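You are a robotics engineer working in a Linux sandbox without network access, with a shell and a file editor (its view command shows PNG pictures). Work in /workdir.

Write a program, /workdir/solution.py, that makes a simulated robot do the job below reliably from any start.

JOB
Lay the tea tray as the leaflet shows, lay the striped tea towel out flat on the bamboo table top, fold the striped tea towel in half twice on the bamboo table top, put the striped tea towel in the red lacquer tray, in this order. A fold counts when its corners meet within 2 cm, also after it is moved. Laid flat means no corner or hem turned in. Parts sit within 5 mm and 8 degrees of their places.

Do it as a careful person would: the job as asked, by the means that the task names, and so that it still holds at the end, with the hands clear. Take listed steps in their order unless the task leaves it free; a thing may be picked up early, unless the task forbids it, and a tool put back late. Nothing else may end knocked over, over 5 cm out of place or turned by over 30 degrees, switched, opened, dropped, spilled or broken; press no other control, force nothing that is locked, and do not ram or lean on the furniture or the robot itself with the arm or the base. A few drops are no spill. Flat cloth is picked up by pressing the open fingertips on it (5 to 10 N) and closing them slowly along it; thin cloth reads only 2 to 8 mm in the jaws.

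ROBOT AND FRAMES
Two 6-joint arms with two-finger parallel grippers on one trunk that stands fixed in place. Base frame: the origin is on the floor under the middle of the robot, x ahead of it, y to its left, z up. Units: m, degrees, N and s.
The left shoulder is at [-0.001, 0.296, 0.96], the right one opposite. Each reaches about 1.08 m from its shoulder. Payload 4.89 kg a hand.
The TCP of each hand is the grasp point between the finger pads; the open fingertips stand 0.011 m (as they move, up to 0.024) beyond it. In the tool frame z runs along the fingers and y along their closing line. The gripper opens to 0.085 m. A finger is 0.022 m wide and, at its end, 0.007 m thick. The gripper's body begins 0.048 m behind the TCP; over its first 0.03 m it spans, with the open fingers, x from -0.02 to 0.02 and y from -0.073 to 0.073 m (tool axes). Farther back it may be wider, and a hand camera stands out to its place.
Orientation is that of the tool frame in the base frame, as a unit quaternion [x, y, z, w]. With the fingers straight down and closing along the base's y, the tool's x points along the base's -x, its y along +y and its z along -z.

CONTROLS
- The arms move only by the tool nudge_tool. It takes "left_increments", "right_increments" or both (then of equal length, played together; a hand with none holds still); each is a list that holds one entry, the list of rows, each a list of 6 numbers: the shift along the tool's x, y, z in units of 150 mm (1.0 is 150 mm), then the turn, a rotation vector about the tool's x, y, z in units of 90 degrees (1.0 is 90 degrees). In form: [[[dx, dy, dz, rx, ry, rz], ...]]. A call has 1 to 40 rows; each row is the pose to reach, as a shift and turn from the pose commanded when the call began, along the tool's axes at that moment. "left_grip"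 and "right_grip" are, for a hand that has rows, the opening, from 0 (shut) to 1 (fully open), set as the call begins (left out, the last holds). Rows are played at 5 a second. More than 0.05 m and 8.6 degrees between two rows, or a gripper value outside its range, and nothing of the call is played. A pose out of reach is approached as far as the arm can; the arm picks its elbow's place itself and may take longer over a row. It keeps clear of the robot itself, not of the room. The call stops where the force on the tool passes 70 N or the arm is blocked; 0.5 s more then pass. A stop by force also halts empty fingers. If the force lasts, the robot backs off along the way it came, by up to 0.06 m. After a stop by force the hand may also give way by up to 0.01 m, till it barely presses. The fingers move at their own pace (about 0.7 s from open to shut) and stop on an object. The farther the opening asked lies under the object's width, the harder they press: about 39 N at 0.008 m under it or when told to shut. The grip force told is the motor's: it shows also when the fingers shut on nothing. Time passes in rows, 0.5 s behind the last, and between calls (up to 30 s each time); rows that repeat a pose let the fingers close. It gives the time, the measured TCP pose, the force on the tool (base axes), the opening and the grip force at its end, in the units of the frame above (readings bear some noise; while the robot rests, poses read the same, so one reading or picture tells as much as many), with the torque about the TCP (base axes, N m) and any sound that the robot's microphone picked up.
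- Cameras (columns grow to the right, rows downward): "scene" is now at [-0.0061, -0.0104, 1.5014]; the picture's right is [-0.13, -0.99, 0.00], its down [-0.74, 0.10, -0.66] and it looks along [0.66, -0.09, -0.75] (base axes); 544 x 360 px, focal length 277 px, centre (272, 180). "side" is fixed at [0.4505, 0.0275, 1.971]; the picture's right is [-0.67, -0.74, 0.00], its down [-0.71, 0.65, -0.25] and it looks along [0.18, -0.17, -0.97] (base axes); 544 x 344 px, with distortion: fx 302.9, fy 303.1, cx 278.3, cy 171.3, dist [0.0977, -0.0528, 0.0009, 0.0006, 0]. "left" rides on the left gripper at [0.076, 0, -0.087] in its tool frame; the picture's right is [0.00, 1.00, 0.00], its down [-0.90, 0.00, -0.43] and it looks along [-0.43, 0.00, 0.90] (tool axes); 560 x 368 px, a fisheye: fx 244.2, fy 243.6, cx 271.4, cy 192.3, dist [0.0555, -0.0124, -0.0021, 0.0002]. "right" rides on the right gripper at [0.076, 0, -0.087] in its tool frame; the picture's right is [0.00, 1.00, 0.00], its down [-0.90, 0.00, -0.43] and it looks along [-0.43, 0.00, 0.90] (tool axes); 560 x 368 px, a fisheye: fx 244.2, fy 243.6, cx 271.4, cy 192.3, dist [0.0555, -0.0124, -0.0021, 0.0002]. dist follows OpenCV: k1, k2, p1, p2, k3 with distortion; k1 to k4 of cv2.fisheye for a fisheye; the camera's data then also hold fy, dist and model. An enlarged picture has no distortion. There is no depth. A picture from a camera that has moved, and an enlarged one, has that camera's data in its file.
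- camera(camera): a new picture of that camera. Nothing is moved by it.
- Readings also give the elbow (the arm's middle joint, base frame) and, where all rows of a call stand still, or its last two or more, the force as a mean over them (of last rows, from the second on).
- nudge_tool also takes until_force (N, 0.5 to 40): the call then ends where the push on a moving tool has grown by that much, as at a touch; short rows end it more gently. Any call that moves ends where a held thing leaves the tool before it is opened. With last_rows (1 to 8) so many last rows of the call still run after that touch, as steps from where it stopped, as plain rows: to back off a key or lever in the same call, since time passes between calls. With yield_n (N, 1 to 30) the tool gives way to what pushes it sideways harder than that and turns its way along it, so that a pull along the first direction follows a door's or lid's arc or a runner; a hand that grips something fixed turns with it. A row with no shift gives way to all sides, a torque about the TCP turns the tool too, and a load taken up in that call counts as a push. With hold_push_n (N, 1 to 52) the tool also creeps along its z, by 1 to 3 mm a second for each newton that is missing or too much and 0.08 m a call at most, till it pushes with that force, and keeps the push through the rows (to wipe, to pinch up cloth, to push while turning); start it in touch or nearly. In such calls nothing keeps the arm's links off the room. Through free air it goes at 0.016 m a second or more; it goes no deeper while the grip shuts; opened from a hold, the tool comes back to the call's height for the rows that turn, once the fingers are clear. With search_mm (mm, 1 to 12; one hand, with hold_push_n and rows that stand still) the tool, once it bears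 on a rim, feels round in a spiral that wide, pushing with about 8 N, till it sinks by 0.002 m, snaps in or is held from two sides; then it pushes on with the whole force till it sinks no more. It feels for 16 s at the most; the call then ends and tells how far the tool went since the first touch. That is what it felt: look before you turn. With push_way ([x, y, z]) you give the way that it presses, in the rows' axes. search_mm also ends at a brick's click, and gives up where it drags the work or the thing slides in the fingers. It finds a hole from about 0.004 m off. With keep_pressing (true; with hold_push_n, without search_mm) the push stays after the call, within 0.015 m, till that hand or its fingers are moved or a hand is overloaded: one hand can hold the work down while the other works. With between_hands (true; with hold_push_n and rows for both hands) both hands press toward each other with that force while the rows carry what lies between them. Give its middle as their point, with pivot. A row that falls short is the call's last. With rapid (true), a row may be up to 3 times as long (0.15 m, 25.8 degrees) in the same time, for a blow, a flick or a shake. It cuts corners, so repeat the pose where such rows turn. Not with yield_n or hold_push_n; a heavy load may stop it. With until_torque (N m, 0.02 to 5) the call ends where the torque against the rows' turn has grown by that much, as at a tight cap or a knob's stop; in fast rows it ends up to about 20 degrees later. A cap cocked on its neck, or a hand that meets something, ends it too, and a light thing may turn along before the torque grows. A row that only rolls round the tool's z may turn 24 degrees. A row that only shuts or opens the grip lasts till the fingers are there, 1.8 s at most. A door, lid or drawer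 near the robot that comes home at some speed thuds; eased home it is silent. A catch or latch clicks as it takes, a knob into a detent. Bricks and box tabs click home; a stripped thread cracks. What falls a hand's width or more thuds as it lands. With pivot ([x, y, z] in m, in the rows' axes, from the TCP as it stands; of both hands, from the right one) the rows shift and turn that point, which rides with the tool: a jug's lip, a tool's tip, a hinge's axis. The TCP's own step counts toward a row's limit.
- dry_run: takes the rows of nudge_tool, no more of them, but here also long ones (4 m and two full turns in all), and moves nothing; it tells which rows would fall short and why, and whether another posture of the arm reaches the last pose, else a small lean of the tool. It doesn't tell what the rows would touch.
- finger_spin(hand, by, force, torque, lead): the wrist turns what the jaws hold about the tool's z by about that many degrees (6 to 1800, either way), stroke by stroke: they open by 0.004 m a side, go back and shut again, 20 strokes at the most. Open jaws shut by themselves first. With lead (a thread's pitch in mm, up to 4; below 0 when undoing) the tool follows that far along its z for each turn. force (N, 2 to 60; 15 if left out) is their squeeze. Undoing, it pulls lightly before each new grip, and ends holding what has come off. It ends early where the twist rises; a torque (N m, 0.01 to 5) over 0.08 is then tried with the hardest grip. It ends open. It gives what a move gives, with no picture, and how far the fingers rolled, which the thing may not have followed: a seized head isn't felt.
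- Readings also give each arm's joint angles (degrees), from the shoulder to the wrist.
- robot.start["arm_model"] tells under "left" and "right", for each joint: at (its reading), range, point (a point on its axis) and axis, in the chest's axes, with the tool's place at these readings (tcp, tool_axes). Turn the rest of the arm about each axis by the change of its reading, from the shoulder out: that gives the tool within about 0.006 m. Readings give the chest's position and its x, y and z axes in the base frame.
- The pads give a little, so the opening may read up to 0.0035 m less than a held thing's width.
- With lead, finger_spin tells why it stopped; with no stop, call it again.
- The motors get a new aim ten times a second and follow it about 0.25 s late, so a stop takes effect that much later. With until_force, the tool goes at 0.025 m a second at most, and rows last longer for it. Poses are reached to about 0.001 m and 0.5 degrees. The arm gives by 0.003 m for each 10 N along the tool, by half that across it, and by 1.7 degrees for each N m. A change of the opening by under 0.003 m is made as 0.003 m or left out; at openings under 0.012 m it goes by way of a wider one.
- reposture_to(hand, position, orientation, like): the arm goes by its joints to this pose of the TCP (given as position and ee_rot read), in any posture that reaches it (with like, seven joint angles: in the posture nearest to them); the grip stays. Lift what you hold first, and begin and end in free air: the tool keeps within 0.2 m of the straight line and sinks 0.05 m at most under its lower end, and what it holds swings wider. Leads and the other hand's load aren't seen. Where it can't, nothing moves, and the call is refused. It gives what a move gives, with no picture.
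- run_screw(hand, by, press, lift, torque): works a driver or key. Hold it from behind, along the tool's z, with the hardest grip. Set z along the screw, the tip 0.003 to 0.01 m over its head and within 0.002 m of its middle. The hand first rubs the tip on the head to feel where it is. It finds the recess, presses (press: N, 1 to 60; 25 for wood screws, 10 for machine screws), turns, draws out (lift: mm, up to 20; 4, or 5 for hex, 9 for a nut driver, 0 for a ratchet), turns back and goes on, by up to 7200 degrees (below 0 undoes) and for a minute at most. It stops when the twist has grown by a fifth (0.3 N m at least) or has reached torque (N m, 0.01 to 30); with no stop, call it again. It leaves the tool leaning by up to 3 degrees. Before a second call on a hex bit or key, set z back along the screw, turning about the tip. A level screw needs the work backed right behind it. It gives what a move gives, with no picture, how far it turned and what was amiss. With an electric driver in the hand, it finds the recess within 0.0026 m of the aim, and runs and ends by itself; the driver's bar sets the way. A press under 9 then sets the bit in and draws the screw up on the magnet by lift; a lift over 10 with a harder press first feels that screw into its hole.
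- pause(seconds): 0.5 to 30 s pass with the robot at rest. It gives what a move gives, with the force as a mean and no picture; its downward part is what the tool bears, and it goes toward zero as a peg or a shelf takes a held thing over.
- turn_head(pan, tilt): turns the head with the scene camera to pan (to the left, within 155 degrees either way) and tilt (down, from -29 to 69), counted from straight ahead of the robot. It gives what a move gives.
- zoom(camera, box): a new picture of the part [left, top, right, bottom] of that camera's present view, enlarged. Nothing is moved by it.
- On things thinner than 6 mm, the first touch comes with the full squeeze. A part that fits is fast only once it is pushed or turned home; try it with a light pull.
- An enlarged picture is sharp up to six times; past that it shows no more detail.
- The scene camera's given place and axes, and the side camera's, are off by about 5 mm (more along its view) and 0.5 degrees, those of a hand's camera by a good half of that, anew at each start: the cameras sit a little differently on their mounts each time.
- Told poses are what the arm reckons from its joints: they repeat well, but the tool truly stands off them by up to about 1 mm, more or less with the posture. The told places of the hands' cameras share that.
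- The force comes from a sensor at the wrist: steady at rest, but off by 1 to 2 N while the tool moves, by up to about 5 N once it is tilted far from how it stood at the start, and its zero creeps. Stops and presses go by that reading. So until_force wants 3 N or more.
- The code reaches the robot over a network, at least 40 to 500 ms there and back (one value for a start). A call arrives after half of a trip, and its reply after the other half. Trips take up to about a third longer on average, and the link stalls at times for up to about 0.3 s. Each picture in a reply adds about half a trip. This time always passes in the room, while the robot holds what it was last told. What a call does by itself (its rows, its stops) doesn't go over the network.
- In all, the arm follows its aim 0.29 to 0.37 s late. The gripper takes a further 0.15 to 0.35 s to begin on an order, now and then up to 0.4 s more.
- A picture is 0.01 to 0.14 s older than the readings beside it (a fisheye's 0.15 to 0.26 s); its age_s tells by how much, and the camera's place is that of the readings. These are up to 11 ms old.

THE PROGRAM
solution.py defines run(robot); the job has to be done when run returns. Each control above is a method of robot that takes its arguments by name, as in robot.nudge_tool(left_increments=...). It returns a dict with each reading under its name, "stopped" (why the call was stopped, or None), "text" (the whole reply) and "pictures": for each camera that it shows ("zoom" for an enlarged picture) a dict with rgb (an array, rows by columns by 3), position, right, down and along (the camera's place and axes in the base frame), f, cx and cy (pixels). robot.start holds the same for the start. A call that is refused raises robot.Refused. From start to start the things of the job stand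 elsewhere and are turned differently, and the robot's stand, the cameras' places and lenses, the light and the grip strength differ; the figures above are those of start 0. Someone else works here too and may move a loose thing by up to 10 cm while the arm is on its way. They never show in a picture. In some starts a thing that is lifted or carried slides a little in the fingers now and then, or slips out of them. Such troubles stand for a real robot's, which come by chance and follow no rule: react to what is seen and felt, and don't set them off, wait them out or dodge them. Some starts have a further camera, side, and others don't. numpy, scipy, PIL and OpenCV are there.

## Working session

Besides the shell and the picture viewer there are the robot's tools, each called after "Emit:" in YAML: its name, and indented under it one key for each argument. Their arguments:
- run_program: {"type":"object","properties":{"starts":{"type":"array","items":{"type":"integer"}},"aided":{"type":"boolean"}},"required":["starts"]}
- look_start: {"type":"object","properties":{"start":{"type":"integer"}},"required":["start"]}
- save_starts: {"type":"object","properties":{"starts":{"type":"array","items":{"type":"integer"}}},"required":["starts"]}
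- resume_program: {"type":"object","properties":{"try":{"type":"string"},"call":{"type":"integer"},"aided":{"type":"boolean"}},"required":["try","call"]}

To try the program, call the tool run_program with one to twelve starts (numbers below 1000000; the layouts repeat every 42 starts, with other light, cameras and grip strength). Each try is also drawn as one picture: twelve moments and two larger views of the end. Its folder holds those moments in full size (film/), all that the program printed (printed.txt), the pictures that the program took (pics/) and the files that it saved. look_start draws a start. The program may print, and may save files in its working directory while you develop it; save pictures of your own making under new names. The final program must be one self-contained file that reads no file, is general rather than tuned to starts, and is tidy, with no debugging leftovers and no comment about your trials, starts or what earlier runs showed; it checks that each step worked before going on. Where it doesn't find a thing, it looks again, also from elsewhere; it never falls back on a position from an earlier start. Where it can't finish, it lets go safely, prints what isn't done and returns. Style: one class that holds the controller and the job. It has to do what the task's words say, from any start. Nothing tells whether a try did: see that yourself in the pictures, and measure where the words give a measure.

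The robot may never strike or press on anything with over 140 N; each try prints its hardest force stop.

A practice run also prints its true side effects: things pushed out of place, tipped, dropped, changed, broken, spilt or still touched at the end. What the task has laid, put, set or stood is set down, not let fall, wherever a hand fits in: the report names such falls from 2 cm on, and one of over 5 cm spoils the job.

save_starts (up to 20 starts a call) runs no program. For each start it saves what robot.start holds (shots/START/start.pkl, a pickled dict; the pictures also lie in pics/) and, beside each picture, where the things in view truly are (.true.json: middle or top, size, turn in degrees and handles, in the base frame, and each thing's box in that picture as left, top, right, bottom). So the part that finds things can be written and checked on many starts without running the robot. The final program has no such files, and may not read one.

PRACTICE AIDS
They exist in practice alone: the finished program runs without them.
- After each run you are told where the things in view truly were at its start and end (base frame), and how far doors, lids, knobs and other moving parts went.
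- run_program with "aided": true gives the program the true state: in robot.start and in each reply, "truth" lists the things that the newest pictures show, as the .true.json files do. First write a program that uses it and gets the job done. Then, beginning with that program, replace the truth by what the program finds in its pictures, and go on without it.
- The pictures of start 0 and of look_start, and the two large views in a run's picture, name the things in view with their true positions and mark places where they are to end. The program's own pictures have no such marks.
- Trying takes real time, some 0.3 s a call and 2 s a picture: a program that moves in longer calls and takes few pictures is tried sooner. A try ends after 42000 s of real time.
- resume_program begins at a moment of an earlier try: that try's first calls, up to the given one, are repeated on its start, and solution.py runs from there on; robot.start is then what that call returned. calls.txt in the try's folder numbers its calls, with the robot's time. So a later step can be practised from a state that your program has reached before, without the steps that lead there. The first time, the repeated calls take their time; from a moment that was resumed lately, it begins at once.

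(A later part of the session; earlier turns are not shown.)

```bash
cd /workdir; cat dev/f5.py; cat dev/lg.sh; for s in 253 267 258 266 265; do echo == $s; grep -E "SHEET|TOWEL check|stroke_out|anew" runs/066_start$s/log.txt | cut -c1-200 | head -60; done
```

```text
# compact story of each run
import re,sys,glob,ast,numpy as np
for d in sorted(glob.glob(f'/workdir/runs/{sys.argv[1]}_start*'),key=lambda d:int(d.split('start')[1])):
    out=[]; n=0; k=None
    for l in open(d+'/log.txt'):
        m=re.match(r'\[(\d+)\|\d+s\|(\d+)\] (.*)',l)
        if m: n,t,x=int(m[1]),int(m[2]),m[3]
        else: x=l
        for a,b in (('lay_doubled','D'),('draw_over_edge','O'),('lay_flat','F'),('stroke_out','s'),('put_towel_down','p')):
            if x.startswith(a): out.append(b)
        if x.startswith('lay_tea_tray'): out.append(f'TEA@{n}')
        if x.startswith('TOWEL check'):
            k=int(x[11]); C=np.array(ast.literal_eval(re.search(r'\[\[.*\]\]',x)[0])); i={0:0,1:1,2:5}[k]
            e3,e2=(np.sort(np.linalg.norm((C[:,None]-C)[...,:j],axis=-1)[np.triu_indices(4,1)])[i] for j in (3,2))
        if x.startswith('SHEET'):
            ok='True' in x[:12]
            if k==0 and ok: out.append(f'flat@{n}')
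            if k: out.append(f"{'hq'[k-1]}{e3:.0f}"+(f'/{e2:.0f}' if e3>16 else '')+('' if ok else 'X'))
        if x.startswith('Taking'): out.append(f'[{n}: {x[23:60].strip()}]')
        if x.startswith('STOP') and 'held thing' not in x: out.append(f'[STOP {n} {x[5:90]}]')
        if x.startswith('END'): out.append(f'**END@{n} {t}s**\n     ')
        if re.match(r'\w+Error|Stopped',x): out.append(x.strip()[:80])
    print(d.split('start')[1]+':',*out)
# lg.sh run lo hi : compact log
awk -F'[[|]' -v a=$2 -v b=${3:-9999} '!/^\[/ || ($2>=a && $2<=b)' /workdir/runs/$1/log.txt | grep -v CHECKPOINT | sed 's/\.0\([],]\)/\1/g; s/, / /g; s/|[0-9]*s|[0-9]*\]/]/' | cut -c1-${4:-200}
== 253
[97|176s|139] TOWEL check0 [[261, 579, 1], [241, 459, 1], [312, 355, 1], [383, 563, 12]] 0.24 0.815 [0.0853, 0.0853]
[97|176s|139] SHEET False ([94.0, 234.0, 181.0, 155.0], 0.0227, [3.0, 1.0, 15.0, 2.0]) area 0.241
[112|217s|266] TOWEL check0 [[84, 691, 1], [238, 484, 1], [57, 268, 7], [205, 502, 2]] 0.42 0.771 [0.0504, 0.0853]
[112|217s|266] SHEET False ([249.0, 39.0, 289.0, 458.0], 0.0155, [3.0, 1.0, 10.0, 28.0]) area 0.412
[127|256s|388] TOWEL check0 [[387, 594, 1], [365, 354, 1], [82, 296, 11], [354, 353, 27]] 0.52 0.778 [0.05, 0.0853]
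[127|256s|388] SHEET False ([262.0, 120.0, 282.0, 522.0], 0.023, [85.0, 2.0, 5.0, 18.0]) area 0.507
[142|295s|493] TOWEL check0 [[76, 717, 2], [210, 475, 1], [56, 299, 29], [230, 515, 1]] 0.42 0.769 [0.0504, 0.0853]
[142|295s|493] SHEET False ([239.0, 78.0, 245.0, 427.0], 0.0086, [3.0, 1.0, 3.0, 5.0]) area 0.415
[157|330s|581] TOWEL check0 [[385, 583, 1], [111, 621, 11], [20, 350, 1], [355, 369, 4]] 0.82 0.769 [0.0504, 0.0853]
[157|330s|581] SHEET False ([371.0, 236.0, 295.0, 293.0], 0.0331, [15.0, 29.0, 7.0, 5.0]) area 0.817
[180|384s|714] TOWEL check0 [[381, 627, 4], [39, 610, 8], [30, 329, 1], [367, 354, 1]] 1.0 0.749 [0.0, 0.0853]
[180|384s|714] SHEET True ([355.0, 290.0, 355.0, 295.0], 0.0032, [4.0, 13.0, 3.0, 11.0]) area 0.989
[188|403s|746] stroke_out [[[0.460999995470047, -0.26429998874664307], [0.8152999877929688, -0.251800000667572], [0.8130999803543091, 0.038600001484155655], [0.45820000767707825, 0.030400000512599945]
[196|422s|780] stroke_out [[[0.460999995470047, -0.26429998874664307], [0.8152999877929688, -0.251800000667572], [0.8130999803543091, 0.038600001484155655], [0.45820000767707825, 0.030400000512599945]
[199|428s|785] TOWEL check0 [[381, 627, 4], [30, 619, 9], [30, 329, 1], [368, 352, 1]] 1.0 0.749 [0.0, 0.0848]
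[199|428s|785] SHEET True ([355.0, 291.0, 355.0, 295.0], 0.002, [4.0, 11.0, 3.0, 4.0]) area 0.990
[214|467s|877] TOWEL check0 [[48, 629, 1], [350, 616, 17], [340, 328, 3], [52, 347, 11]] 0.92 0.757 [0.05, 0.0853]
[214|467s|877] SHEET False ([327.0, 296.0, 326.0, 294.0], 0.0014, [9.0, 2.0, 0.0, 4.0]) area 0.920
[237|520s|1007] TOWEL check0 [[29, 621, 1], [380, 617, 1], [380, 324, 8], [39, 340, 9]] 1.0 0.749 [0.0, 0.0853]
[237|520s|1007] SHEET True ([356.0, 296.0, 355.0, 295.0], 0.0012, [11.0, 2.0, 4.0, 4.0]) area 1.003
[245|539s|1038] stroke_out [[[0.45829999446868896, -0.2639999985694885], [0.814300000667572, -0.2712000012397766], [0.8163999915122986, 0.025100000202655792], [0.460999995470047, 0.031199999153614044]
[248|546s|1043] TOWEL check0 [[29, 621, 1], [380, 617, 1], [380, 324, 8], [30, 331, 9]] 1.0 0.749 [0.0, 0.0853]
[248|546s|1043] SHEET True ([357.0, 297.0, 356.0, 296.0], 0.0019, [4.0, 2.0, 4.0, 3.0]) area 1.009
[263|585s|1133] TOWEL check1 [[39, 623, 7], [37, 621, 7], [38, 326, 1], [41, 332, 11]] 0.5 0.751 [0.0224, 0.0853]
[263|585s|1133] SHEET True ([178.0, 296.0, 176.0, 302.0], 0.002, [4.0, 1.0, 3.0, 5.0]) area 1.014
[273|612s|1174] TOWEL check1 [[327, 581, 8], [324, 583, 7], [34, 618, 1], [40, 614, 11]] 0.51 0.751 [0.0853, 0.0853]
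[273|612s|1174] SHEET True ([296.0, 174.0, 301.0, 176.0], 0.0012, [1.0, 4.0, 3.0, 6.0]) area 1.000
[283|635s|1205] TOWEL check1 [[274, 591, 7], [272, 593, 7], [-16, 601, -13], [-18, 598, 7]] 0.5 0.749 [0.0853, 0.0853]
[283|635s|1205] SHEET True ([275.0, 174.0, 297.0, 178.0], 0.0138, [3.0, 3.0, 4.0, 13.0]) area 0.953
[300|674s|1292] TOWEL check2 [[268, 610, 8], [265, 607, 5], [280, 593, 17], [280, 594, 1]] 0.27 0.757 [0.02, 0.0853]
[300|674s|1292] SHEET True ([146.0, 186.0, 153.0, 182.0], 0.0015, [4.0, 6.0, 12.0, 2.0]) area 1.052
[312|703s|1341] TOWEL check2 [[62, 522, 7], [65, 520, 5], [77, 535, 18], [76, 535, 1]] 0.27 0.758 [0.0853, 0.0853]
[312|703s|1341] SHEET True ([182.0, 144.0, 185.0, 155.0], 0.0014, [2.0, 4.0, 7.0, 11.0]) area 1.056
[322|728s|1385] TOWEL check2 [[-24, 542, -16], [-21, 536, -16], [-15, 551, 14], [-12, 550, -3]] 0.26 0.756 [0.0853, 0.0853]
[322|728s|1385] SHEET True ([183.0, 145.0, 173.0, 154.0], 0.0021, [3.0, 4.0, 7.0, 2.0]) area 1.025
[343|772s|1510] TOWEL check2 [[384, 890, 9], [382, 881, 7], [395, 877, 18], [397, 873, 5]] 0.26 0.771 [0.0224, 0.0853]
[343|772s|1510] SHEET True ([145.0, 179.0, 151.0, 179.0], 0.002, [3.0, 4.0, 7.0, 1.0]) area 1.017
== 267
[97|207s|162] TOWEL check0 [[264, 522, 1], [212, 418, 1], [266, 292, 1], [367, 476, 1]] 0.25 0.816 [0.0851, 0.0851]
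[97|207s|162] SHEET False ([112.0, 220.0, 194.0, 159.0], 0.0211, [2.0, 1.0, 20.0, 9.0]) area 0.254
[112|249s|289] TOWEL check0 [[70, 641, 7], [172, 437, 1], [67, 213, 22], [236, 433, 1]] 0.39 0.78 [0.0497, 0.0851]
[112|249s|289] SHEET False ([301.0, 4.0, 266.0, 444.0], 0.0162, [1.0, 2.0, 2.0, 21.0]) area 0.382
[132|301s|450] TOWEL check0 [[359, 559, 1], [34, 537, 18], [21, 265, 1], [363, 288, 1]] 0.95 0.761 [0.0504, 0.0851]
[132|301s|450] SHEET False ([358.0, 271.0, 346.0, 299.0], 0.0033, [8.0, 7.0, 4.0, 22.0]) area 0.950
Taking the towel anew: the towel has left the fingers.
[149|350s|564] TOWEL check0 [[327, 619, 1], [162, 400, 3], [100, 266, 4], [259, 409, 1]] 0.48 0.794 [0.0499, 0.0851]
[149|350s|564] SHEET False ([96.0, 286.0, 266.0, 501.0], 0.049, [19.0, 2.0, 18.0, 117.0]) area 0.479
[164|393s|675] TOWEL check0 [[81, 635, 20], [216, 386, 1], [47, 187, 14], [236, 438, 1]] 0.51 0.769 [0.0504, 0.0851]
[164|393s|675] SHEET False None area 0.498
[177|430s|762] TOWEL check0 [[421, 575, 2], [275, 437, 4], [90, 287, 14], [231, 529, 2]] 0.34 0.77 [0.0504, 0.0849]
[177|430s|762] SHEET False ([86.0, 479.0, 166.0, 300.0], 0.0198, [4.0, 42.0, 13.0, 1.0]) area 0.326
[192|471s|873] TOWEL check0 [[80, 603, 12], [157, 377, 2], [52, 144, 1], [232, 436, 1]] 0.46 0.764 [0.0499, 0.0851]
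[192|471s|873] SHEET False ([360.0, 337.0, 225.0, 96.0], 0.0148, [3.0, 29.0, 1.0, 4.0]) area 0.447
[207|512s|983] TOWEL check0 [[367, 566, 10], [40, 558, 19], [16, 284, 1], [362, 341, 1]] 0.88 0.769 [0.0499, 0.0851]
[207|512s|983] SHEET False ([362.0, 248.0, 320.0, 301.0], 0.0149, [13.0, 17.0, 4.0, 19.0]) area 0.878
[230|569s|1117] TOWEL check0 [[352, 626, 8], [23, 572, 14], [28, 299, 1], [380, 338, 1]] 0.99 0.754 [0.0, 0.0851]
[230|569s|1117] SHEET True ([355.0, 290.0, 354.0, 295.0], 0.003, [5.0, 1.0, 1.0, 16.0]) area 0.987
[238|590s|1151] stroke_out [[[0.4569999873638153, -0.2921000123023987], [0.8093000054359436, -0.2524000108242035], [0.7835000157356262, 0.03689999878406525], [0.43140000104904175, 0.002000000094994902
[241|597s|1156] TOWEL check0 [[352, 626, 8], [13, 580, 19], [28, 299, 1], [380, 338, 1]] 0.99 0.759 [0.0, 0.0851]
[241|597s|1156] SHEET True ([355.0, 290.0, 353.0, 295.0], 0.0028, [4.0, 1.0, 1.0, 10.0]) area 0.988
Taking the towel anew: the towel has left the fingers.
[258|644s|1260] TOWEL check0 [[391, 568, 11], [183, 416, 1], [112, 266, 1], [296, 416, 1]] 0.33 0.778 [0.0497, 0.0851]
[258|644s|1260] SHEET False ([182.0, 430.0, 110.0, 221.0], 0.0299, [2.0, 16.0, 1.0, 13.0]) area 0.320
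[273|686s|1362] TOWEL check0 [[71, 636, 14], [190, 391, 1], [41, 185, 20], [220, 430, 1]] 0.47 0.761 [0.0499, 0.0849]
[273|686s|1362] SHEET False ([317.0, 30.0, 279.0, 477.0], 0.0149, [3.0, 8.0, 7.0, 31.0]) area 0.470
[293|736s|1493] TOWEL check0 [[364, 565, 10], [39, 549, 11], [18, 269, 1], [353, 303, 1]] 0.93 0.758 [0.0504, 0.0851]
[293|736s|1493] SHEET False ([358.0, 268.0, 335.0, 299.0], 0.0032, [6.0, 11.0, 1.0, 17.0]) area 0.933
[316|794s|1629] TOWEL check0 [[375, 604, 8], [40, 582, 9], [25, 301, 1], [366, 330, 1]] 0.99 0.749 [0.0, 0.0851]
[316|794s|1629] SHEET True ([355.0, 286.0, 356.0, 299.0], 0.0039, [5.0, 8.0, 3.0, 14.0]) area 0.990
[324|814s|1662] stroke_out [[[0.45500001311302185, -0.29109999537467957], [0.8091999888420105, -0.27410000562667847], [0.8080999851226807, 0.012299999594688416], [0.4523000121116638, 0.008200000040233
[332|835s|1706] stroke_out [[[0.45500001311302185, -0.29109999537467957], [0.8091999888420105, -0.27410000562667847], [0.8080999851226807, 0.012299999594688416], [0.4523000121116638, 0.008200000040233
[335|842s|1711] TOWEL check0 [[375, 604, 8], [31, 591, 14], [25, 301, 1], [366, 330, 1]] 0.99 0.754 [0.0, 0.0849]
[335|842s|1711] SHEET True ([354.0, 286.0, 355.0, 299.0], 0.0043, [5.0, 9.0, 3.0, 7.0]) area 0.990
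[350|883s|1816] TOWEL check1 [[38, 595, 1], [48, 584, 18], [39, 294, 14], [47, 312, 9]] 0.51 0.758 [0.0216, 0.0851]
[350|883s|1816] SHEET True ([176.0, 294.0, 177.0, 305.0], 0.0024, [2.0, 1.0, 2.0, 2.0]) area 1.017
[360|912s|1857] TOWEL check1 [[328, 554, 1], [317, 544, 19], [32, 585, 14], [48, 574, 10]] 0.51 0.759 [0.0851, 0.0851]
[360|912s|1857] SHEET True ([295.0, 175.0, 302.0, 174.0], 0.0021, [1.0, 2.0, 2.0, 3.0]) area 1.000
[370|937s|1890] TOWEL check1 [[280, 559, 1], [269, 549, 19], [-20, 569, -2], [-7, 558, 5]] 0.51 0.759 [0.0851, 0.0851]
[370|937s|1890] SHEET True ([281.0, 176.0, 300.0, 175.0], 0.0181, [6.0, 2.0, 3.0, 6.0]) area 0.972
[387|978s|1989] TOWEL check2 [[280, 574, 1], [274, 569, 11], [270, 572, 21], [256, 559, 8]] 0.26 0.764 [0.0205, 0.0851]
[387|978s|1989] SHEET True ([149.0, 180.0, 145.0, 177.0], 0.0014, [4.0, 2.0, 3.0, 2.0]) area 1.014
[399|1010s|2051] TOWEL check2 [[73, 509, 1], [79, 503, 12], [73, 499, 20], [89, 486, 8]] 0.26 0.764 [0.0851, 0.0851]
[399|1010s|2051] SHEET True ([178.0, 147.0, 179.0, 150.0], 0.0009, [2.0, 3.0, 1.0, 4.0]) area 1.020
[409|1037s|2102] TOWEL check2 [[-16, 519, -13], [-20, 512, 3], [-28, 510, 6], [-9, 494, 3]] 0.26 0.754 [0.0851, 0.0851]
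[409|1037s|2102] SHEET True ([168.0, 148.0, 170.0, 149.0], 0.0019, [5.0, 3.0, 1.0, 6.0]) area 0.969
[430|1086s|2248] TOWEL check2 [[283, 823, 5], [278, 823, 17], [278, 830, 24], [259, 823, 12]] 0.26 0.764 [0.0223, 0.0851]
[430|1086s|2248] SHEET True ([148.0, 183.0, 147.0, 178.0], 0.0012, [3.0, 3.0, 3.0, 2.0]) area 1.024
== 258
[115|263s|206] TOWEL check0 [[243, 570, 1], [243, 442, 1], [323, 356, 1], [395, 526, 11]] 0.25 0.818 [0.0852, 0.0852]
[115|263s|206] SHEET False ([93.0, 214.0, 196.0, 164.0], 0.0296, [3.0, 1.0, 13.0, 12.0]) area 0.239
[130|306s|339] TOWEL check0 [[53, 645, 18], [187, 442, 1], [63, 210, 23], [258, 480, 1]] 0.5 0.77 [0.0496, 0.0852]
[130|306s|339] SHEET False ([168.0, 179.0, 282.0, 457.0], 0.0157, [4.0, 1.0, 1.0, 13.0]) area 0.492
[145|349s|460] TOWEL check0 [[366, 581, 21], [49, 596, 10], [9, 314, 1], [353, 323, 1]] 0.93 0.761 [0.0504, 0.0852]
[145|349s|460] SHEET False ([365.0, 265.0, 332.0, 299.0], 0.0045, [6.0, 10.0, 2.0, 11.0]) area 0.934
[168|409s|600] TOWEL check0 [[377, 627, 12], [38, 590, 8], [47, 305, 1], [397, 335, 1]] 0.99 0.752 [0.0, 0.0852]
[168|409s|600] SHEET True ([357.0, 292.0, 355.0, 299.0], 0.0012, [5.0, 2.0, 1.0, 11.0]) area 1.000
[176|430s|638] stroke_out [[[0.5728999972343445, -0.3824000060558319], [0.9279000163078308, -0.34850001335144043], [0.906000018119812, -0.0575999990105629], [0.5521000027656555, -0.08460000157356262]]
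[179|436s|643] TOWEL check0 [[377, 627, 12], [28, 598, 9], [47, 305, 1], [397, 335, 1]] 1.0 0.752 [0.0, 0.0852]
[179|436s|643] SHEET True ([357.0, 291.0, 354.0, 299.0], 0.0011, [5.0, 2.0, 1.0, 3.0]) area 1.001
[194|481s|759] TOWEL check1 [[40, 606, 1], [43, 598, 12], [41, 304, 3], [37, 309, 3]] 0.51 0.752 [0.0223, 0.0852]
[194|481s|759] SHEET True ([178.0, 298.0, 177.0, 305.0], 0.0012, [7.0, 1.0, 1.0, 3.0]) area 1.024
[204|511s|808] TOWEL check1 [[315, 587, 1], [308, 583, 12], [16, 552, 2], [20, 557, 2]] 0.48 0.763 [0.0848, 0.0852]
[204|511s|808] SHEET True ([276.0, 179.0, 306.0, 166.0], 0.0073, [3.0, 1.0, 5.0, 9.0]) area 0.954
[214|537s|839] TOWEL check1 [[275, 572, 1], [268, 568, 12], [-21, 566, -6], [-17, 569, -5]] 0.5 0.752 [0.0848, 0.0852]
[214|537s|839] SHEET True ([289.0, 176.0, 290.0, 169.0], 0.0156, [3.0, 2.0, 3.0, 9.0]) area 0.956
[224|562s|868] TOWEL check1 [[278, 571, 1], [270, 567, 12], [-17, 576, -3], [-13, 579, -2]] 0.51 0.752 [0.0848, 0.0852]
[224|562s|868] SHEET True ([288.0, 177.0, 291.0, 172.0], 0.0156, [5.0, 3.0, 1.0, 10.0]) area 0.964
[241|605s|974] TOWEL check2 [[280, 604, 1], [277, 602, 9], [267, 609, 7], [262, 607, 9]] 0.27 0.762 [0.0199, 0.0852]
[241|605s|974] SHEET True ([147.0, 184.0, 150.0, 181.0], 0.0009, [2.0, 1.0, 7.0, 3.0]) area 1.043
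[253|638s|1028] TOWEL check2 [[77, 522, 1], [79, 519, 10], [72, 509, 7], [73, 502, 9]] 0.27 0.763 [0.0848, 0.0852]
[253|638s|1028] SHEET True ([179.0, 147.0, 184.0, 153.0], 0.0015, [2.0, 2.0, 1.0, 9.0]) area 1.041
[263|666s|1073] TOWEL check2 [[-11, 528, -11], [-16, 524, 5], [-24, 517, 0], [-24, 510, 2]] 0.26 0.761 [0.0848, 0.0852]
[263|666s|1073] SHEET True ([170.0, 147.0, 176.0, 151.0], 0.0015, [2.0, 2.0, 1.0, 5.0]) area 0.992
[273|691s|1110] TOWEL check2 [[-12, 529, -11], [-16, 525, 6], [-24, 518, 2], [-24, 511, 3]] 0.26 0.762 [0.0848, 0.0852]
[273|691s|1110] SHEET True ([170.0, 147.0, 177.0, 151.0], 0.0014, [2.0, 2.0, 1.0, 5.0]) area 0.995
[293|738s|1223] TOWEL check2 [[258, 850, 5], [254, 850, 14], [247, 857, 14], [237, 857, 14]] 0.27 0.764 [0.0216, 0.0852]
[293|738s|1223] SHEET False ([146.0, 185.0, 150.0, 179.0], 0.0015, [2.0, 1.0, 9.0, 1.0]) area 1.034
Taking the towel anew: the towel came to lie untidily in the tray.
[297|743s|1226] TOWEL check0 [[258, 850, 5], [254, 850, 14], [247, 857, 14], [237, 857, 14]] 0.27 0.764 [0.0216, 0.0852]
[297|743s|1226] SHEET False None area 0.171
[318|804s|1405] TOWEL check0 [[279, 498, 18], [216, 502, 1], [263, 507, 1], [149, 406, 19]] 0.29 0.777 [0.0499, 0.0852]
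[318|804s|1405] SHEET False ([102.0, 199.0, 235.0, 274.0], 0.017, [27.0, 1.0, 28.0, 25.0]) area 0.296
[331|843s|1519] TOWEL check0 [[73, 262, 34], [223, 402, 1], [83, 226, 18], [109, 350, 1]] 0.27 0.793 [0.0499, 0.0852]
[331|843s|1519] SHEET False ([188.0, 166.0, 167.0, 218.0], 0.021, [37.0, 14.0, 9.0, 15.0]) area 0.275
[352|904s|1711] TOWEL check0 [[181, 317, 13], [272, 419, 10], [201, 356, 1], [136, 413, 14]] 0.31 0.781 [0.0499, 0.0852]
[352|904s|1711] SHEET False ([148.0, 264.0, 210.0, 140.0], 0.0134, [12.0, 27.0, 36.0, 17.0]) area 0.305
[365|940s|1825] TOWEL check0 [[279, 432, 14], [132, 257, 16], [119, 374, 3], [311, 496, 5]] 0.32 0.773 [0.0499, 0.0852]
[365|940s|1825] SHEET False ([161.0, 345.0, 74.0, 276.0], 0.0221, [30.0, 18.0, 11.0, 5.0]) area 0.314
[380|982s|1977] TOWEL check0 [[292, 523, 1], [114, 298, 25], [40, 388, 2], [43, 652, 6]] 0.62 0.782 [0.0499, 0.0852]
[380|982s|1977] SHEET False ([95.0, 319.0, 343.0, 358.0], 0.0204, [8.0, 11.0, 15.0, 45.0]) area 0.624
Taking the towel anew: the towel has left the fingers.
[398|1035s|2128] TOWEL check0 [[133, 290, 12], [316, 493, 25], [320, 488, 20], [204, 510, 24]] 0.33 0.786 [0.0499, 0.0852]
[398|1035s|2128] SHEET False ([202.0, 349.0, 155.0, 237.0], 0.0167, [5.0, 47.0, 16.0, 31.0]) area 0.334
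[413|1078s|2270] TOWEL check0 [[63, 296, 30], [115, 573, 15], [110, 638, 38], [202, 419, 9]] 0.48 0.778 [0.0508, 0.0852]
[413|1078s|2270] SHEET False ([261.0, 207.0, 138.0, 407.0], 0.0231, [6.0, 19.0, 7.0, 36.0]) area 0.487
[426|1117s|2372] TOWEL check0 [[253, 523, 12], [223, 482, 19], [111, 317, 40], [294, 461, 1]] 0.28 0.784 [0.0508, 0.0852]
[426|1117s|2372] SHEET False ([67.0, 231.0, 165.0, 320.0], 0.0153, [11.0, 6.0, 2.0, 22.0]) area 0.276
[447|1177s|2525] TOWEL check0 [[210, 332, 8], [287, 361, 27], [335, 453, 14], [222, 500, 1]] 0.3 0.789 [0.0508, 0.0852]
[447|1177s|2525] SHEET False ([208.0, 134.0, 191.0, 256.0], 0.036, [40.0, 5.0, 4.0, 11.0]) area 0.299
== 266
[97|202s|155] TOWEL check0 [[222, 580, 1], [181, 470, 2], [246, 350, 1], [359, 509, 19]] 0.26 0.804 [0.0851, 0.0851]
[97|202s|155] SHEET False ([92.0, 227.0, 217.0, 170.0], 0.0174, [5.0, 3.0, 17.0, 13.0]) area 0.266
[112|246s|288] TOWEL check0 [[44, 651, 18], [172, 461, 1], [61, 248, 14], [249, 461, 1]] 0.43 0.776 [0.0499, 0.0851]
[112|246s|288] SHEET False ([431.0, 291.0, 300.0, 28.0], 0.0314, [35.0, 1.0, 13.0, 9.0]) area 0.427
[127|287s|408] TOWEL check0 [[367, 575, 23], [48, 580, 19], [13, 306, 1], [356, 316, 1]] 0.95 0.763 [0.0504, 0.0851]
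[127|287s|408] SHEET False ([358.0, 278.0, 339.0, 297.0], 0.0024, [9.0, 10.0, 3.0, 19.0]) area 0.951
[150|344s|555] TOWEL check0 [[361, 621, 12], [34, 578, 15], [32, 303, 1], [368, 344, 1]] 0.99 0.755 [0.0, 0.0851]
[150|344s|555] SHEET True ([355.0, 290.0, 353.0, 297.0], 0.0024, [5.0, 11.0, 2.0, 16.0]) area 0.987
[158|364s|601] stroke_out [[[0.5130000114440918, -0.33719998598098755], [0.8668000102043152, -0.30720001459121704], [0.8490999937057495, -0.01769999973475933], [0.4966000020503998, -0.0405000001192092
[166|386s|642] stroke_out [[[0.5130000114440918, -0.33719998598098755], [0.8668000102043152, -0.30720001459121704], [0.8490999937057495, -0.01769999973475933], [0.4966000020503998, -0.0405000001192092
[169|392s|647] TOWEL check0 [[361, 621, 12], [25, 586, 18], [32, 303, 1], [369, 343, 1]] 0.99 0.758 [0.0, 0.0849]
[169|392s|647] SHEET True ([355.0, 289.0, 353.0, 298.0], 0.0019, [5.0, 11.0, 3.0, 10.0]) area 0.990
[184|434s|754] TOWEL check0 [[47, 607, 1], [358, 573, 18], [344, 309, 24], [54, 320, 11]] 0.92 0.764 [0.0497, 0.0851]
[184|434s|754] SHEET False ([325.0, 296.0, 326.0, 296.0], 0.0022, [9.0, 2.0, 6.0, 2.0]) area 0.920
[207|492s|903] TOWEL check0 [[27, 598, 1], [362, 580, 1], [380, 301, 7], [41, 318, 8]] 1.0 0.749 [0.0, 0.0851]
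[207|492s|903] SHEET True ([354.0, 296.0, 354.0, 295.0], 0.0016, [11.0, 1.0, 14.0, 3.0]) area 0.997
[215|513s|943] stroke_out [[[0.512499988079071, -0.3325999975204468], [0.8668000102043152, -0.337799996137619], [0.8665000200271606, -0.04190000146627426], [0.512499988079071, -0.03739999979734421]], 
[223|534s|985] stroke_out [[[0.512499988079071, -0.3325999975204468], [0.8668000102043152, -0.337799996137619], [0.8665000200271606, -0.04190000146627426], [0.512499988079071, -0.03739999979734421]], 
[226|541s|991] TOWEL check0 [[27, 598, 1], [366, 579, 1], [380, 301, 7], [31, 309, 9]] 1.0 0.749 [0.0, 0.0849]
[226|541s|991] SHEET True ([354.0, 296.0, 354.0, 295.0], 0.0012, [3.0, 1.0, 14.0, 2.0]) area 0.997
[241|583s|1086] TOWEL check0 [[55, 658, 12], [234, 399, 1], [41, 206, 1], [248, 467, 1]] 0.53 0.762 [0.0504, 0.0851]
[241|583s|1086] SHEET False ([248.0, 105.0, 274.0, 462.0], 0.0087, [4.0, 1.0, 2.0, 6.0]) area 0.519
[256|622s|1165] TOWEL check0 [[0, 587, 1], [338, 565, 13], [368, 322, 18], [52, 299, 11]] 0.89 0.769 [0.0499, 0.0851]
[256|622s|1165] SHEET False ([331.0, 250.0, 356.0, 298.0], 0.008, [7.0, 3.0, 21.0, 6.0]) area 0.893
[279|679s|1286] TOWEL check0 [[25, 596, 1], [362, 572, 1], [381, 297, 10], [32, 305, 11]] 0.99 0.751 [0.0, 0.0849]
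[279|679s|1286] SHEET True ([353.0, 290.0, 355.0, 295.0], 0.0025, [2.0, 1.0, 12.0, 2.0]) area 0.987
[287|700s|1328] stroke_out [[[0.5126000046730042, -0.3359000086784363], [0.8655999898910522, -0.34119999408721924], [0.8636999726295471, -0.05130000039935112], [0.5088000297546387, -0.0410000011324882
[290|707s|1333] TOWEL check0 [[25, 596, 1], [365, 573, 1], [381, 297, 10], [32, 305, 10]] 0.99 0.75 [0.0, 0.0851]
[290|707s|1333] SHEET True ([354.0, 290.0, 353.0, 295.0], 0.0025, [2.0, 1.0, 10.0, 3.0]) area 0.987
[305|746s|1406] TOWEL check0 [[343, 599, 4], [61, 581, 11], [47, 300, 1], [351, 310, 20]] 0.92 0.76 [0.0497, 0.0851]
[305|746s|1406] SHEET False ([323.0, 294.0, 327.0, 294.0], 0.0018, [3.0, 0.0, 0.0, 12.0]) area 0.914
[328|803s|1541] TOWEL check0 [[382, 601, 4], [44, 582, 10], [28, 302, 1], [381, 308, 1]] 1.0 0.75 [0.0, 0.0851]
[328|803s|1541] SHEET True ([359.0, 295.0, 357.0, 296.0], 0.0022, [4.0, 5.0, 1.0, 13.0]) area 1.005
[336|823s|1579] stroke_out [[[0.5095000267028809, -0.33719998598098755], [0.868399977684021, -0.33149999380111694], [0.8659999966621399, -0.0364999994635582], [0.5095000267028809, -0.04129999876022339
[339|830s|1584] TOWEL check0 [[382, 601, 4], [34, 591, 14], [28, 302, 1], [381, 308, 1]] 1.0 0.754 [0.0, 0.0851]
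[339|830s|1584] SHEET True ([359.0, 295.0, 357.0, 296.0], 0.002, [4.0, 4.0, 1.0, 6.0]) area 1.008
[354|871s|1682] TOWEL check1 [[38, 603, 1], [47, 593, 17], [39, 302, 3], [37, 306, 3]] 0.52 0.757 [0.0216, 0.0849]
[354|871s|1682] SHEET True ([177.0, 295.0, 179.0, 304.0], 0.0025, [5.0, 1.0, 0.0, 4.0]) area 1.020
[364|898s|1724] TOWEL check1 [[328, 561, 1], [317, 553, 17], [29, 590, 2], [33, 591, 2]] 0.51 0.757 [0.0851, 0.0849]
[364|898s|1724] SHEET True ([294.0, 176.0, 303.0, 176.0], 0.0026, [1.0, 1.0, 3.0, 6.0]) area 1.006
[374|923s|1754] TOWEL check1 [[277, 566, 1], [267, 557, 17], [-23, 572, -2], [-19, 574, -2]] 0.51 0.757 [0.0851, 0.0849]
[374|923s|1754] SHEET True ([283.0, 177.0, 299.0, 176.0], 0.0173, [5.0, 1.0, 3.0, 6.0]) area 0.977
[391|965s|1856] TOWEL check2 [[277, 581, 1], [271, 576, 11], [275, 577, 14], [274, 574, 14]] 0.26 0.763 [0.0205, 0.0851]
[391|965s|1856] SHEET True ([150.0, 177.0, 147.0, 180.0], 0.0019, [3.0, 1.0, 2.0, 2.0]) area 1.023
[403|996s|1919] TOWEL check2 [[72, 510, 1], [77, 504, 10], [75, 508, 13], [77, 507, 14]] 0.26 0.763 [0.0851, 0.0851]
[403|996s|1919] SHEET True ([179.0, 148.0, 177.0, 148.0], 0.0011, [3.0, 3.0, 1.0, 2.0]) area 1.019
[413|1022s|1976] TOWEL check2 [[-21, 523, -15], [-24, 516, 0], [-27, 520, 3], [-24, 519, 4]] 0.25 0.753 [0.0851, 0.0851]
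[413|1022s|1976] SHEET True ([170.0, 148.0, 167.0, 150.0], 0.0023, [6.0, 2.0, 2.0, 3.0]) area 0.965
[434|1069s|2104] TOWEL check2 [[348, 836, 5], [345, 836, 14], [348, 840, 16], [344, 838, 17]] 0.26 0.758 [0.0221, 0.0851]
[434|1069s|2104] SHEET True ([149.0, 179.0, 149.0, 178.0], 0.0027, [2.0, 3.0, 2.0, 3.0]) area 1.024
== 265
[122|235s|187] TOWEL check0 [[307, 578, 1], [296, 448, 1], [354, 346, 1], [397, 505, 42]] 0.22 0.818 [0.0852, 0.0852]
[122|235s|187] SHEET False ([116.0, 217.0, 147.0, 157.0], 0.0216, [3.0, 17.0, 11.0, 10.0]) area 0.211
[137|278s|332] TOWEL check0 [[37, 641, 11], [174, 428, 1], [49, 202, 12], [252, 469, 1]] 0.46 0.77 [0.0503, 0.0852]
[137|278s|332] SHEET False ([142.0, 189.0, 273.0, 428.0], 0.008, [1.0, 3.0, 4.0, 1.0]) area 0.460
[152|316s|433] TOWEL check0 [[373, 576, 17], [49, 559, 17], [18, 286, 1], [366, 324, 2]] 0.92 0.77 [0.0503, 0.0852]
[152|316s|433] SHEET False ([359.0, 265.0, 342.0, 300.0], 0.0152, [8.0, 14.0, 5.0, 11.0]) area 0.936
[175|370s|557] TOWEL check0 [[387, 595, 5], [44, 584, 21], [28, 302, 1], [382, 300, 1]] 1.0 0.761 [0.0, 0.0852]
[175|370s|557] SHEET False ([356.0, 292.0, 358.0, 299.0], 0.0128, [3.0, 1.0, 1.0, 15.0]) area 1.006
[190|411s|649] TOWEL check0 [[330, 591, 1], [46, 571, 21], [37, 291, 1], [357, 297, 1]] 0.91 0.769 [0.0503, 0.0852]
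[190|411s|649] SHEET False ([334.0, 296.0, 326.0, 293.0], 0.0015, [4.0, 1.0, 0.0, 15.0]) area 0.927
[213|467s|783] TOWEL check0 [[376, 594, 1], [42, 569, 11], [28, 290, 1], [382, 299, 1]] 1.0 0.751 [0.0, 0.0848]
[213|467s|783] SHEET False ([354.0, 295.0, 360.0, 298.0], 0.0121, [3.0, 1.0, 2.0, 10.0]) area 1.012
[233|520s|927] TOWEL check0 [[275, 389, 1], [66, 639, 16], [229, 472, 2], [33, 217, 1]] 0.55 0.763 [0.0503, 0.0852]
[233|520s|927] SHEET False ([295.0, 98.0, 264.0, 464.0], 0.0124, [13.0, 4.0, 1.0, 16.0]) area 0.547
[248|560s|1024] TOWEL check0 [[358, 596, 2], [27, 559, 9], [39, 279, 1], [384, 312, 9]] 0.96 0.751 [0.05, 0.0852]
[248|560s|1024] SHEET False ([340.0, 280.0, 359.0, 299.0], 0.0029, [3.0, 5.0, 3.0, 4.0]) area 0.969
[271|616s|1152] TOWEL check0 [[377, 586, 3], [38, 575, 11], [25, 292, 1], [381, 295, 6]] 0.99 0.751 [0.0, 0.0848]
[271|616s|1152] SHEET True ([353.0, 289.0, 361.0, 300.0], 0.0113, [3.0, 2.0, 1.0, 14.0]) area 1.006
[279|636s|1182] stroke_out [[[0.4065999984741211, -0.35100001096725464], [0.7595000267028809, -0.3472999930381775], [0.7601000070571899, -0.05820000171661377], [0.3993000090122223, -0.0507000014185905
[282|642s|1186] TOWEL check0 [[377, 586, 3], [29, 582, 14], [25, 292, 1], [381, 295, 6]] 0.99 0.754 [0.0, 0.0852]
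[282|642s|1186] SHEET False ([352.0, 289.0, 361.0, 300.0], 0.012, [3.0, 2.0, 1.0, 9.0]) area 1.002
[297|684s|1267] TOWEL check0 [[21, 612, 4], [249, 361, 1], [56, 157, 11], [251, 434, 8]] 0.53 0.762 [0.0496, 0.0852]
[297|684s|1267] SHEET False ([265.0, 103.0, 262.0, 456.0], 0.0158, [6.0, 2.0, 1.0, 0.0]) area 0.529
[312|724s|1344] TOWEL check0 [[362, 577, 10], [24, 558, 14], [18, 271, 1], [368, 292, 3]] 0.96 0.754 [0.0503, 0.0848]
[312|724s|1344] SHEET False ([354.0, 277.0, 349.0, 299.0], 0.003, [5.0, 1.0, 4.0, 1.0]) area 0.967
[335|780s|1473] TOWEL check0 [[381, 594, 5], [43, 574, 8], [30, 292, 1], [383, 302, 4]] 0.99 0.748 [0.0, 0.0852]
[335|780s|1473] SHEET True ([353.0, 289.0, 358.0, 299.0], 0.009, [4.0, 1.0, 2.0, 11.0]) area 0.999
[343|799s|1505] stroke_out [[[0.4101000130176544, -0.350600004196167], [0.7631000280380249, -0.33959999680519104], [0.7623000144958496, -0.050200000405311584], [0.40450000762939453, -0.051300000399351
[346|805s|1509] TOWEL check0 [[381, 594, 5], [35, 581, 15], [30, 292, 1], [383, 302, 4]] 0.99 0.755 [0.0, 0.0852]
[346|805s|1509] SHEET True ([353.0, 290.0, 358.0, 299.0], 0.0077, [3.0, 0.0, 2.0, 10.0]) area 1.000
[361|843s|1585] TOWEL check0 [[20, 568, 1], [342, 568, 22], [342, 295, 8], [45, 275, 1]] 0.92 0.762 [0.05, 0.0852]
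[361|843s|1585] SHEET False ([325.0, 293.0, 329.0, 295.0], 0.0022, [4.0, 0.0, 1.0, 5.0]) area 0.920
[384|899s|1723] TOWEL check0 [[46, 587, 1], [386, 549, 1], [380, 269, 1], [25, 291, 1]] 1.0 0.756 [0.0, 0.0852]
[384|899s|1723] SHEET True ([356.0, 293.0, 360.0, 297.0], 0.0057, [2.0, 5.0, 12.0, 4.0]) area 1.007
[392|918s|1767] stroke_out [[[0.4072999954223633, -0.35019999742507935], [0.7628999948501587, -0.37529999017715454], [0.7821000218391418, -0.08330000191926956], [0.423799991607666, -0.0533000007271766
[400|937s|1812] stroke_out [[[0.4072999954223633, -0.35019999742507935], [0.7628999948501587, -0.37529999017715454], [0.7821000218391418, -0.08330000191926956], [0.423799991607666, -0.0533000007271766
[403|945s|1818] TOWEL check0 [[47, 587, 1], [382, 549, 1], [380, 268, 1], [25, 292, 2]] 1.0 0.752 [0.0, 0.0852]
[403|945s|1818] SHEET True ([356.0, 294.0, 359.0, 297.0], 0.0043, [2.0, 3.0, 12.0, 5.0]) area 1.008
[418|986s|1923] TOWEL check0 [[64, 648, 4], [238, 387, 1], [20, 207, 9], [252, 458, 1]] 0.51 0.76 [0.0503, 0.0852]
[418|986s|1923] SHEET False ([256.0, 106.0, 252.0, 443.0], 0.0098, [1.0, 2.0, 1.0, 2.0]) area 0.503
[433|1025s|2036] TOWEL check0 [[355, 555, 9], [95, 402, 2], [9, 315, 3], [361, 290, 1]] 0.7 0.77 [0.0508, 0.0852]
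[433|1025s|2036] SHEET False ([364.0, 249.0, 327.0, 177.0], 0.0022, [3.0, 11.0, 1.0, 2.0]) area 0.696
[448|1067s|2144] TOWEL check0 [[275, 374, 16], [106, 554, 4], [173, 547, 1], [8, 275, 1]] 0.61 0.763 [0.0503, 0.0852]
[448|1067s|2144] SHEET False ([306.0, 267.0, 135.0, 357.0], 0.0099, [12.0, 5.0, 21.0, 11.0]) area 0.615
Taking the towel anew: the fingers got no hold of the towel.
[466|1113s|2252] TOWEL check0 [[286, 368, 6], [106, 553, 4], [173, 547, 1], [23, 268, 1]] 0.62 0.763 [0.0496, 0.0852]
[466|1113s|2252] SHEET False ([303.0, 274.0, 134.0, 360.0], 0.0109, [16.0, 6.0, 23.0, 7.0]) area 0.622
[481|1154s|2353] TOWEL check0 [[218, 493, 14], [83, 574, 2], [297, 506, 4], [4, 323, 10]] 0.47 0.781 [0.05, 0.0852]
[481|1154s|2353] SHEET False ([175.0, 209.0, 304.0, 332.0], 0.0293, [3.0, 2.0, 54.0, 6.0]) area 0.471
[494|1190s|2448] TOWEL check0 [[216, 428, 3], [105, 276, 1], [150, 454, 20], [276, 358, 1]] 0.3 0.783 [0.05, 0.0852]
[494|1190s|2448] SHEET False ([194.0, 131.0, 190.0, 237.0], 0.0157, [13.0, 7.0, 18.0, 1.0]) area 0.306
```

```bash
cd /workdir; cat dev/t50.py; cat dev/lk2.py; python3 dev/lk2.py 5 380 066_253:248-352
```

```text
# close-ups of the corner stack with true corners
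exec(open('/workdir/dev/util.py').read())
ims=[];names=[]
for d in sorted(sum((glob.glob('/workdir/runs/'+a+'_start*') for a in sys.argv[2:]),[])):
    for f in sorted(glob.glob(d+'/look*.pkl')):
        p=pickle.load(open(f,'rb'))
        if p['tag']!='close': continue
        p=lookpic(f)
        if 'striped tea towel' not in p['truth']: continue
        C=np.array(p['truth']['striped tea towel'][0]['own_corners'])
        if C[:,2].min()<.7: continue
        im=p['rgb'].copy()
        for c in C: cv2.circle(im,tuple(project(p,c).round().astype(int).tolist()),4,(255,0,255),-1)
        ims.append(cv2.resize(im,(420,420),interpolation=cv2.INTER_AREA)); names.append(d.split('/')[-1]+f[-8:-4]+' %.0f'%(1000*norm(C[:,None]-C).max()))
montage(ims,'/workdir/view/m.jpg',int(sys.argv[1]),1,names)
# usage: lk2.py cols width run:lo-hi ...
exec(open('/workdir/dev/util.py').read())
a=sys.argv; w=int(a[2]); L=[]
for spec in a[3:]:
    r,g=spec.split(':'); lo,hi=map(int,(g.split('-')*2)[:2])
    L+=[lookpic(f) for f in sorted(glob.glob(f'/workdir/runs/{r.replace("_","_start")}/look*.pkl')) if lo<=int(f.split('look')[-1][:-4])<=hi]
im=lambda p:cv2.resize(p['rgb'],(w,w*p['rgb'].shape[0]//p['rgb'].shape[1]),interpolation=cv2.INTER_AREA)
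montage([im(p) for p in L],'view/m.jpg',int(a[1]),1,[p['file'].split('start')[-1][:-4].replace('look','')+' '+p['tag'] for p in L])
```

View /workdir/view/m.jpg

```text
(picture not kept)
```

```bash
cd /workdir; cat dev/f8.py; python3 dev/f8.py 065; python3 dev/f8.py 066
```

```text
# fold-2 outcomes: packet size, corner spread, grip
exec(open('/workdir/dev/util.py').read())
import re
def tip(n,h): return np.array(n[h+'_position'])+fingertip(n[h+'_gripper_width'])*Rotation.from_quat(n[h+'_ee_rot']).as_matrix()[:,2]
for pat in sys.argv[1:]:
  for d in sorted(glob.glob(f'/workdir/runs/{pat}_start*')):
    fs=sorted(glob.glob(d+'/look*.pkl')); P=[pickle.load(open(f,'rb')) for f in fs]
    st=sorted(glob.glob(d+'/state*.pkl'))
    if not st: continue
    s=pickle.load(open(st[0],'rb')); O=vec(s['front'],s['wall'],TABLE); log=open(d+'/log.txt').read()
    for i in range(len(P)-3):
        if [p['tag'] for p in P[i:i+4]]==['faces','faces','snap','survey']:
            a,b=P[i+1]['now'],P[i+2]['now']; C=[np.array(p['truth']['striped tea towel'][0]['own_corners'])-O for p in (P[i-1],P[i+1],P[i+2],P[i+3])]
            top=np.argsort(C[0][:,0])[:2]; bot=np.argsort(C[0][:,0])[2:]; r=lambda v:str(np.round(1000*v).astype(int).tolist()).replace(', ',' ')
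            n=int(fs[i+3][-7:-4]); m=re.search(r'\[%d\|[^\]]*\] SHEET (\w+) \(\[([^\]]*)\]'%n,log)
            print(d.split('/')[-1].replace('start',''),n,'F%.2f'%s['front'],m and (m[1][0],m[2].replace('.0','').replace(',','')),'Fy',[round(q[h+'_force'][1]) for q in (a,b) for h in HANDS],'w',[round(1e4*a[h+'_gripper_width']) for h in HANDS],'span',r(np.array([tip(q,'left')[1]-tip(q,'right')[1] for q in (a,b)])),'hand-hem',r(tip(a,'left')[0]-O[0]-C[1][top,0]),'laid',r(C[2][top,:2].mean(0)-C[2][bot,:2].mean(0)),'end',r(C[3][top,:2].mean(0)-C[3][bot,:2].mean(0)),'base',r((C[3][bot]-C[0][bot]).mean(0)[:2]),'q%.0f'%(1000*norm(C[3][:,None]-C[3]).max()))
065_100 292 F0.43 ('T', '149 176 149 183') Fy [-5, 4, -6, 6] w [24, 48] span [133 129] hand-hem [5 0] laid [-11 -9] end [-6 0] base [0 13] q15
065_103 213 F0.48 ('T', '148 177 150 182') Fy [-4, 4, -4, 4] w [49, 24] span [132 125] hand-hem [2 -4] laid [-18 -7] end [-10 0] base [1 12] q19
065_107 202 F0.49 ('T', '133 185 144 178') Fy [-7, 12, -8, 12] w [25, 25] span [128 125] hand-hem [6 -4] laid [-14 -10] end [-6 6] base [2 21] q14
065_107 627 F0.49 ('T', '149 178 146 181') Fy [-7, 12, -7, 12] w [25, 25] span [130 126] hand-hem [5 5] laid [-10 -7] end [-3 0] base [7 7] q10
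065_111 228 F0.43 ('T', '147 177 149 181') Fy [-10, 8, -8, 6] w [32, 25] span [131 126] hand-hem [5 -1] laid [-17 -7] end [-12 1] base [1 26] q21
065_112 228 F0.48 ('T', '147 179 148 179') Fy [-9, 7, -8, 7] w [24, 24] span [130 126] hand-hem [5 3] laid [-10 -8] end [-5 -1] base [2 25] q12
065_86 401 F0.44 ('T', '152 176 150 181') Fy [1, 2, -3, 5] w [25, 25] span [136 132] hand-hem [12 3] laid [-2 -9] end [3 1] base [-1 9] q13
065_86 645 F0.44 ('T', '151 179 151 180') Fy [-5, 10, -4, 6] w [32, 36] span [132 132] hand-hem [11 8] laid [-1 -8] end [5 0] base [-1 21] q14
065_87 273 F0.39 ('T', '149 178 147 179') Fy [-3, 4, -6, 7] w [24, 24] span [135 130] hand-hem [12 3] laid [-3 -9] end [4 -5] base [0 5] q13
065_88 241 F0.44 ('T', '149 179 149 179') Fy [-7, 6, -7, 6] w [40, 25] span [131 126] hand-hem [6 0] laid [-5 -6] end [0 3] base [5 12] q7
065_91 283 F0.43 ('T', '148 178 150 180') Fy [-8, 8, -7, 7] w [24, 24] span [130 127] hand-hem [7 4] laid [-4 -7] end [0 -1] base [1 23] q11
065_93 288 F0.44 ('T', '146 184 152 182') Fy [-4, 3, -6, 6] w [24, 80] span [133 124] hand-hem [9 9] laid [8 -15] end [10 -12] base [-3 13] q23
065_95 285 F0.44 ('T', '150 183 150 177') Fy [-8, 5, -9, 6] w [24, 29] span [132 130] hand-hem [5 5] laid [-10 -3] end [-3 4] base [3 30] q11
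065_96 202 F0.43 ('T', '148 176 150 182') Fy [-5, 5, -3, 5] w [24, 24] span [129 125] hand-hem [5 -1] laid [-11 -8] end [-4 -1] base [4 30] q8
066_253 300 F0.43 ('T', '146 186 153 182') Fy [-3, 6, -1, 4] w [27, 32] span [129 125] hand-hem [10 12] laid [13 -16] end [14 -15] base [-7 17] q24
066_258 241 F0.53 ('T', '147 184 150 181') Fy [-2, 5, -3, 5] w [24, 24] span [136 132] hand-hem [3 -3] laid [-18 -4] end [-14 5] base [5 34] q20
066_260 262 F0.43 ('T', '150 185 146 180') Fy [-2, 2, -4, 2] w [36, 24] span [134 127] hand-hem [8 -1] laid [-1 -13] end [3 -7] base [1 12] q17
066_266 391 F0.49 ('T', '150 177 147 180') Fy [-3, 0, -4, 2] w [32, 23] span [134 128] hand-hem [8 5] laid [-4 -6] end [1 -3] base [2 17] q15
066_267 387 F0.43 ('T', '149 180 145 177') Fy [-2, 3, -2, 3] w [32, 23] span [133 129] hand-hem [6 -14] laid [-18 -7] end [-14 -6] base [3 18] q29
066_269 352 F0.54 ('T', '152 176 148 181') Fy [-5, 5, -4, 6] w [28, 25] span [130 127] hand-hem [9 3] laid [-2 -7] end [2 -1] base [2 19] q19
066_270 262 F0.43 ('T', '148 182 147 181') Fy [-3, 4, -3, 2] w [27, 27] span [134 129] hand-hem [7 4] laid [-8 -2] end [-6 7] base [4 14] q16
066_272 202 F0.48 ('T', '148 177 140 181') Fy [-4, 4, -4, 6] w [41, 24] span [131 126] hand-hem [6 2] laid [-9 -9] end [-3 -2] base [1 19] q7
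066_273 217 F0.33 ('T', '145 181 147 180') Fy [-2, 5, -1, 4] w [41, 28] span [131 129] hand-hem [7 5] laid [-9 -4] end [-3 3] base [3 31] q10
066_274 202 F0.43 ('T', '153 176 147 181') Fy [-2, 2, -3, 3] w [23, 81] span [133 130] hand-hem [12 4] laid [-1 -11] end [3 -6] base [1 9] q10
```

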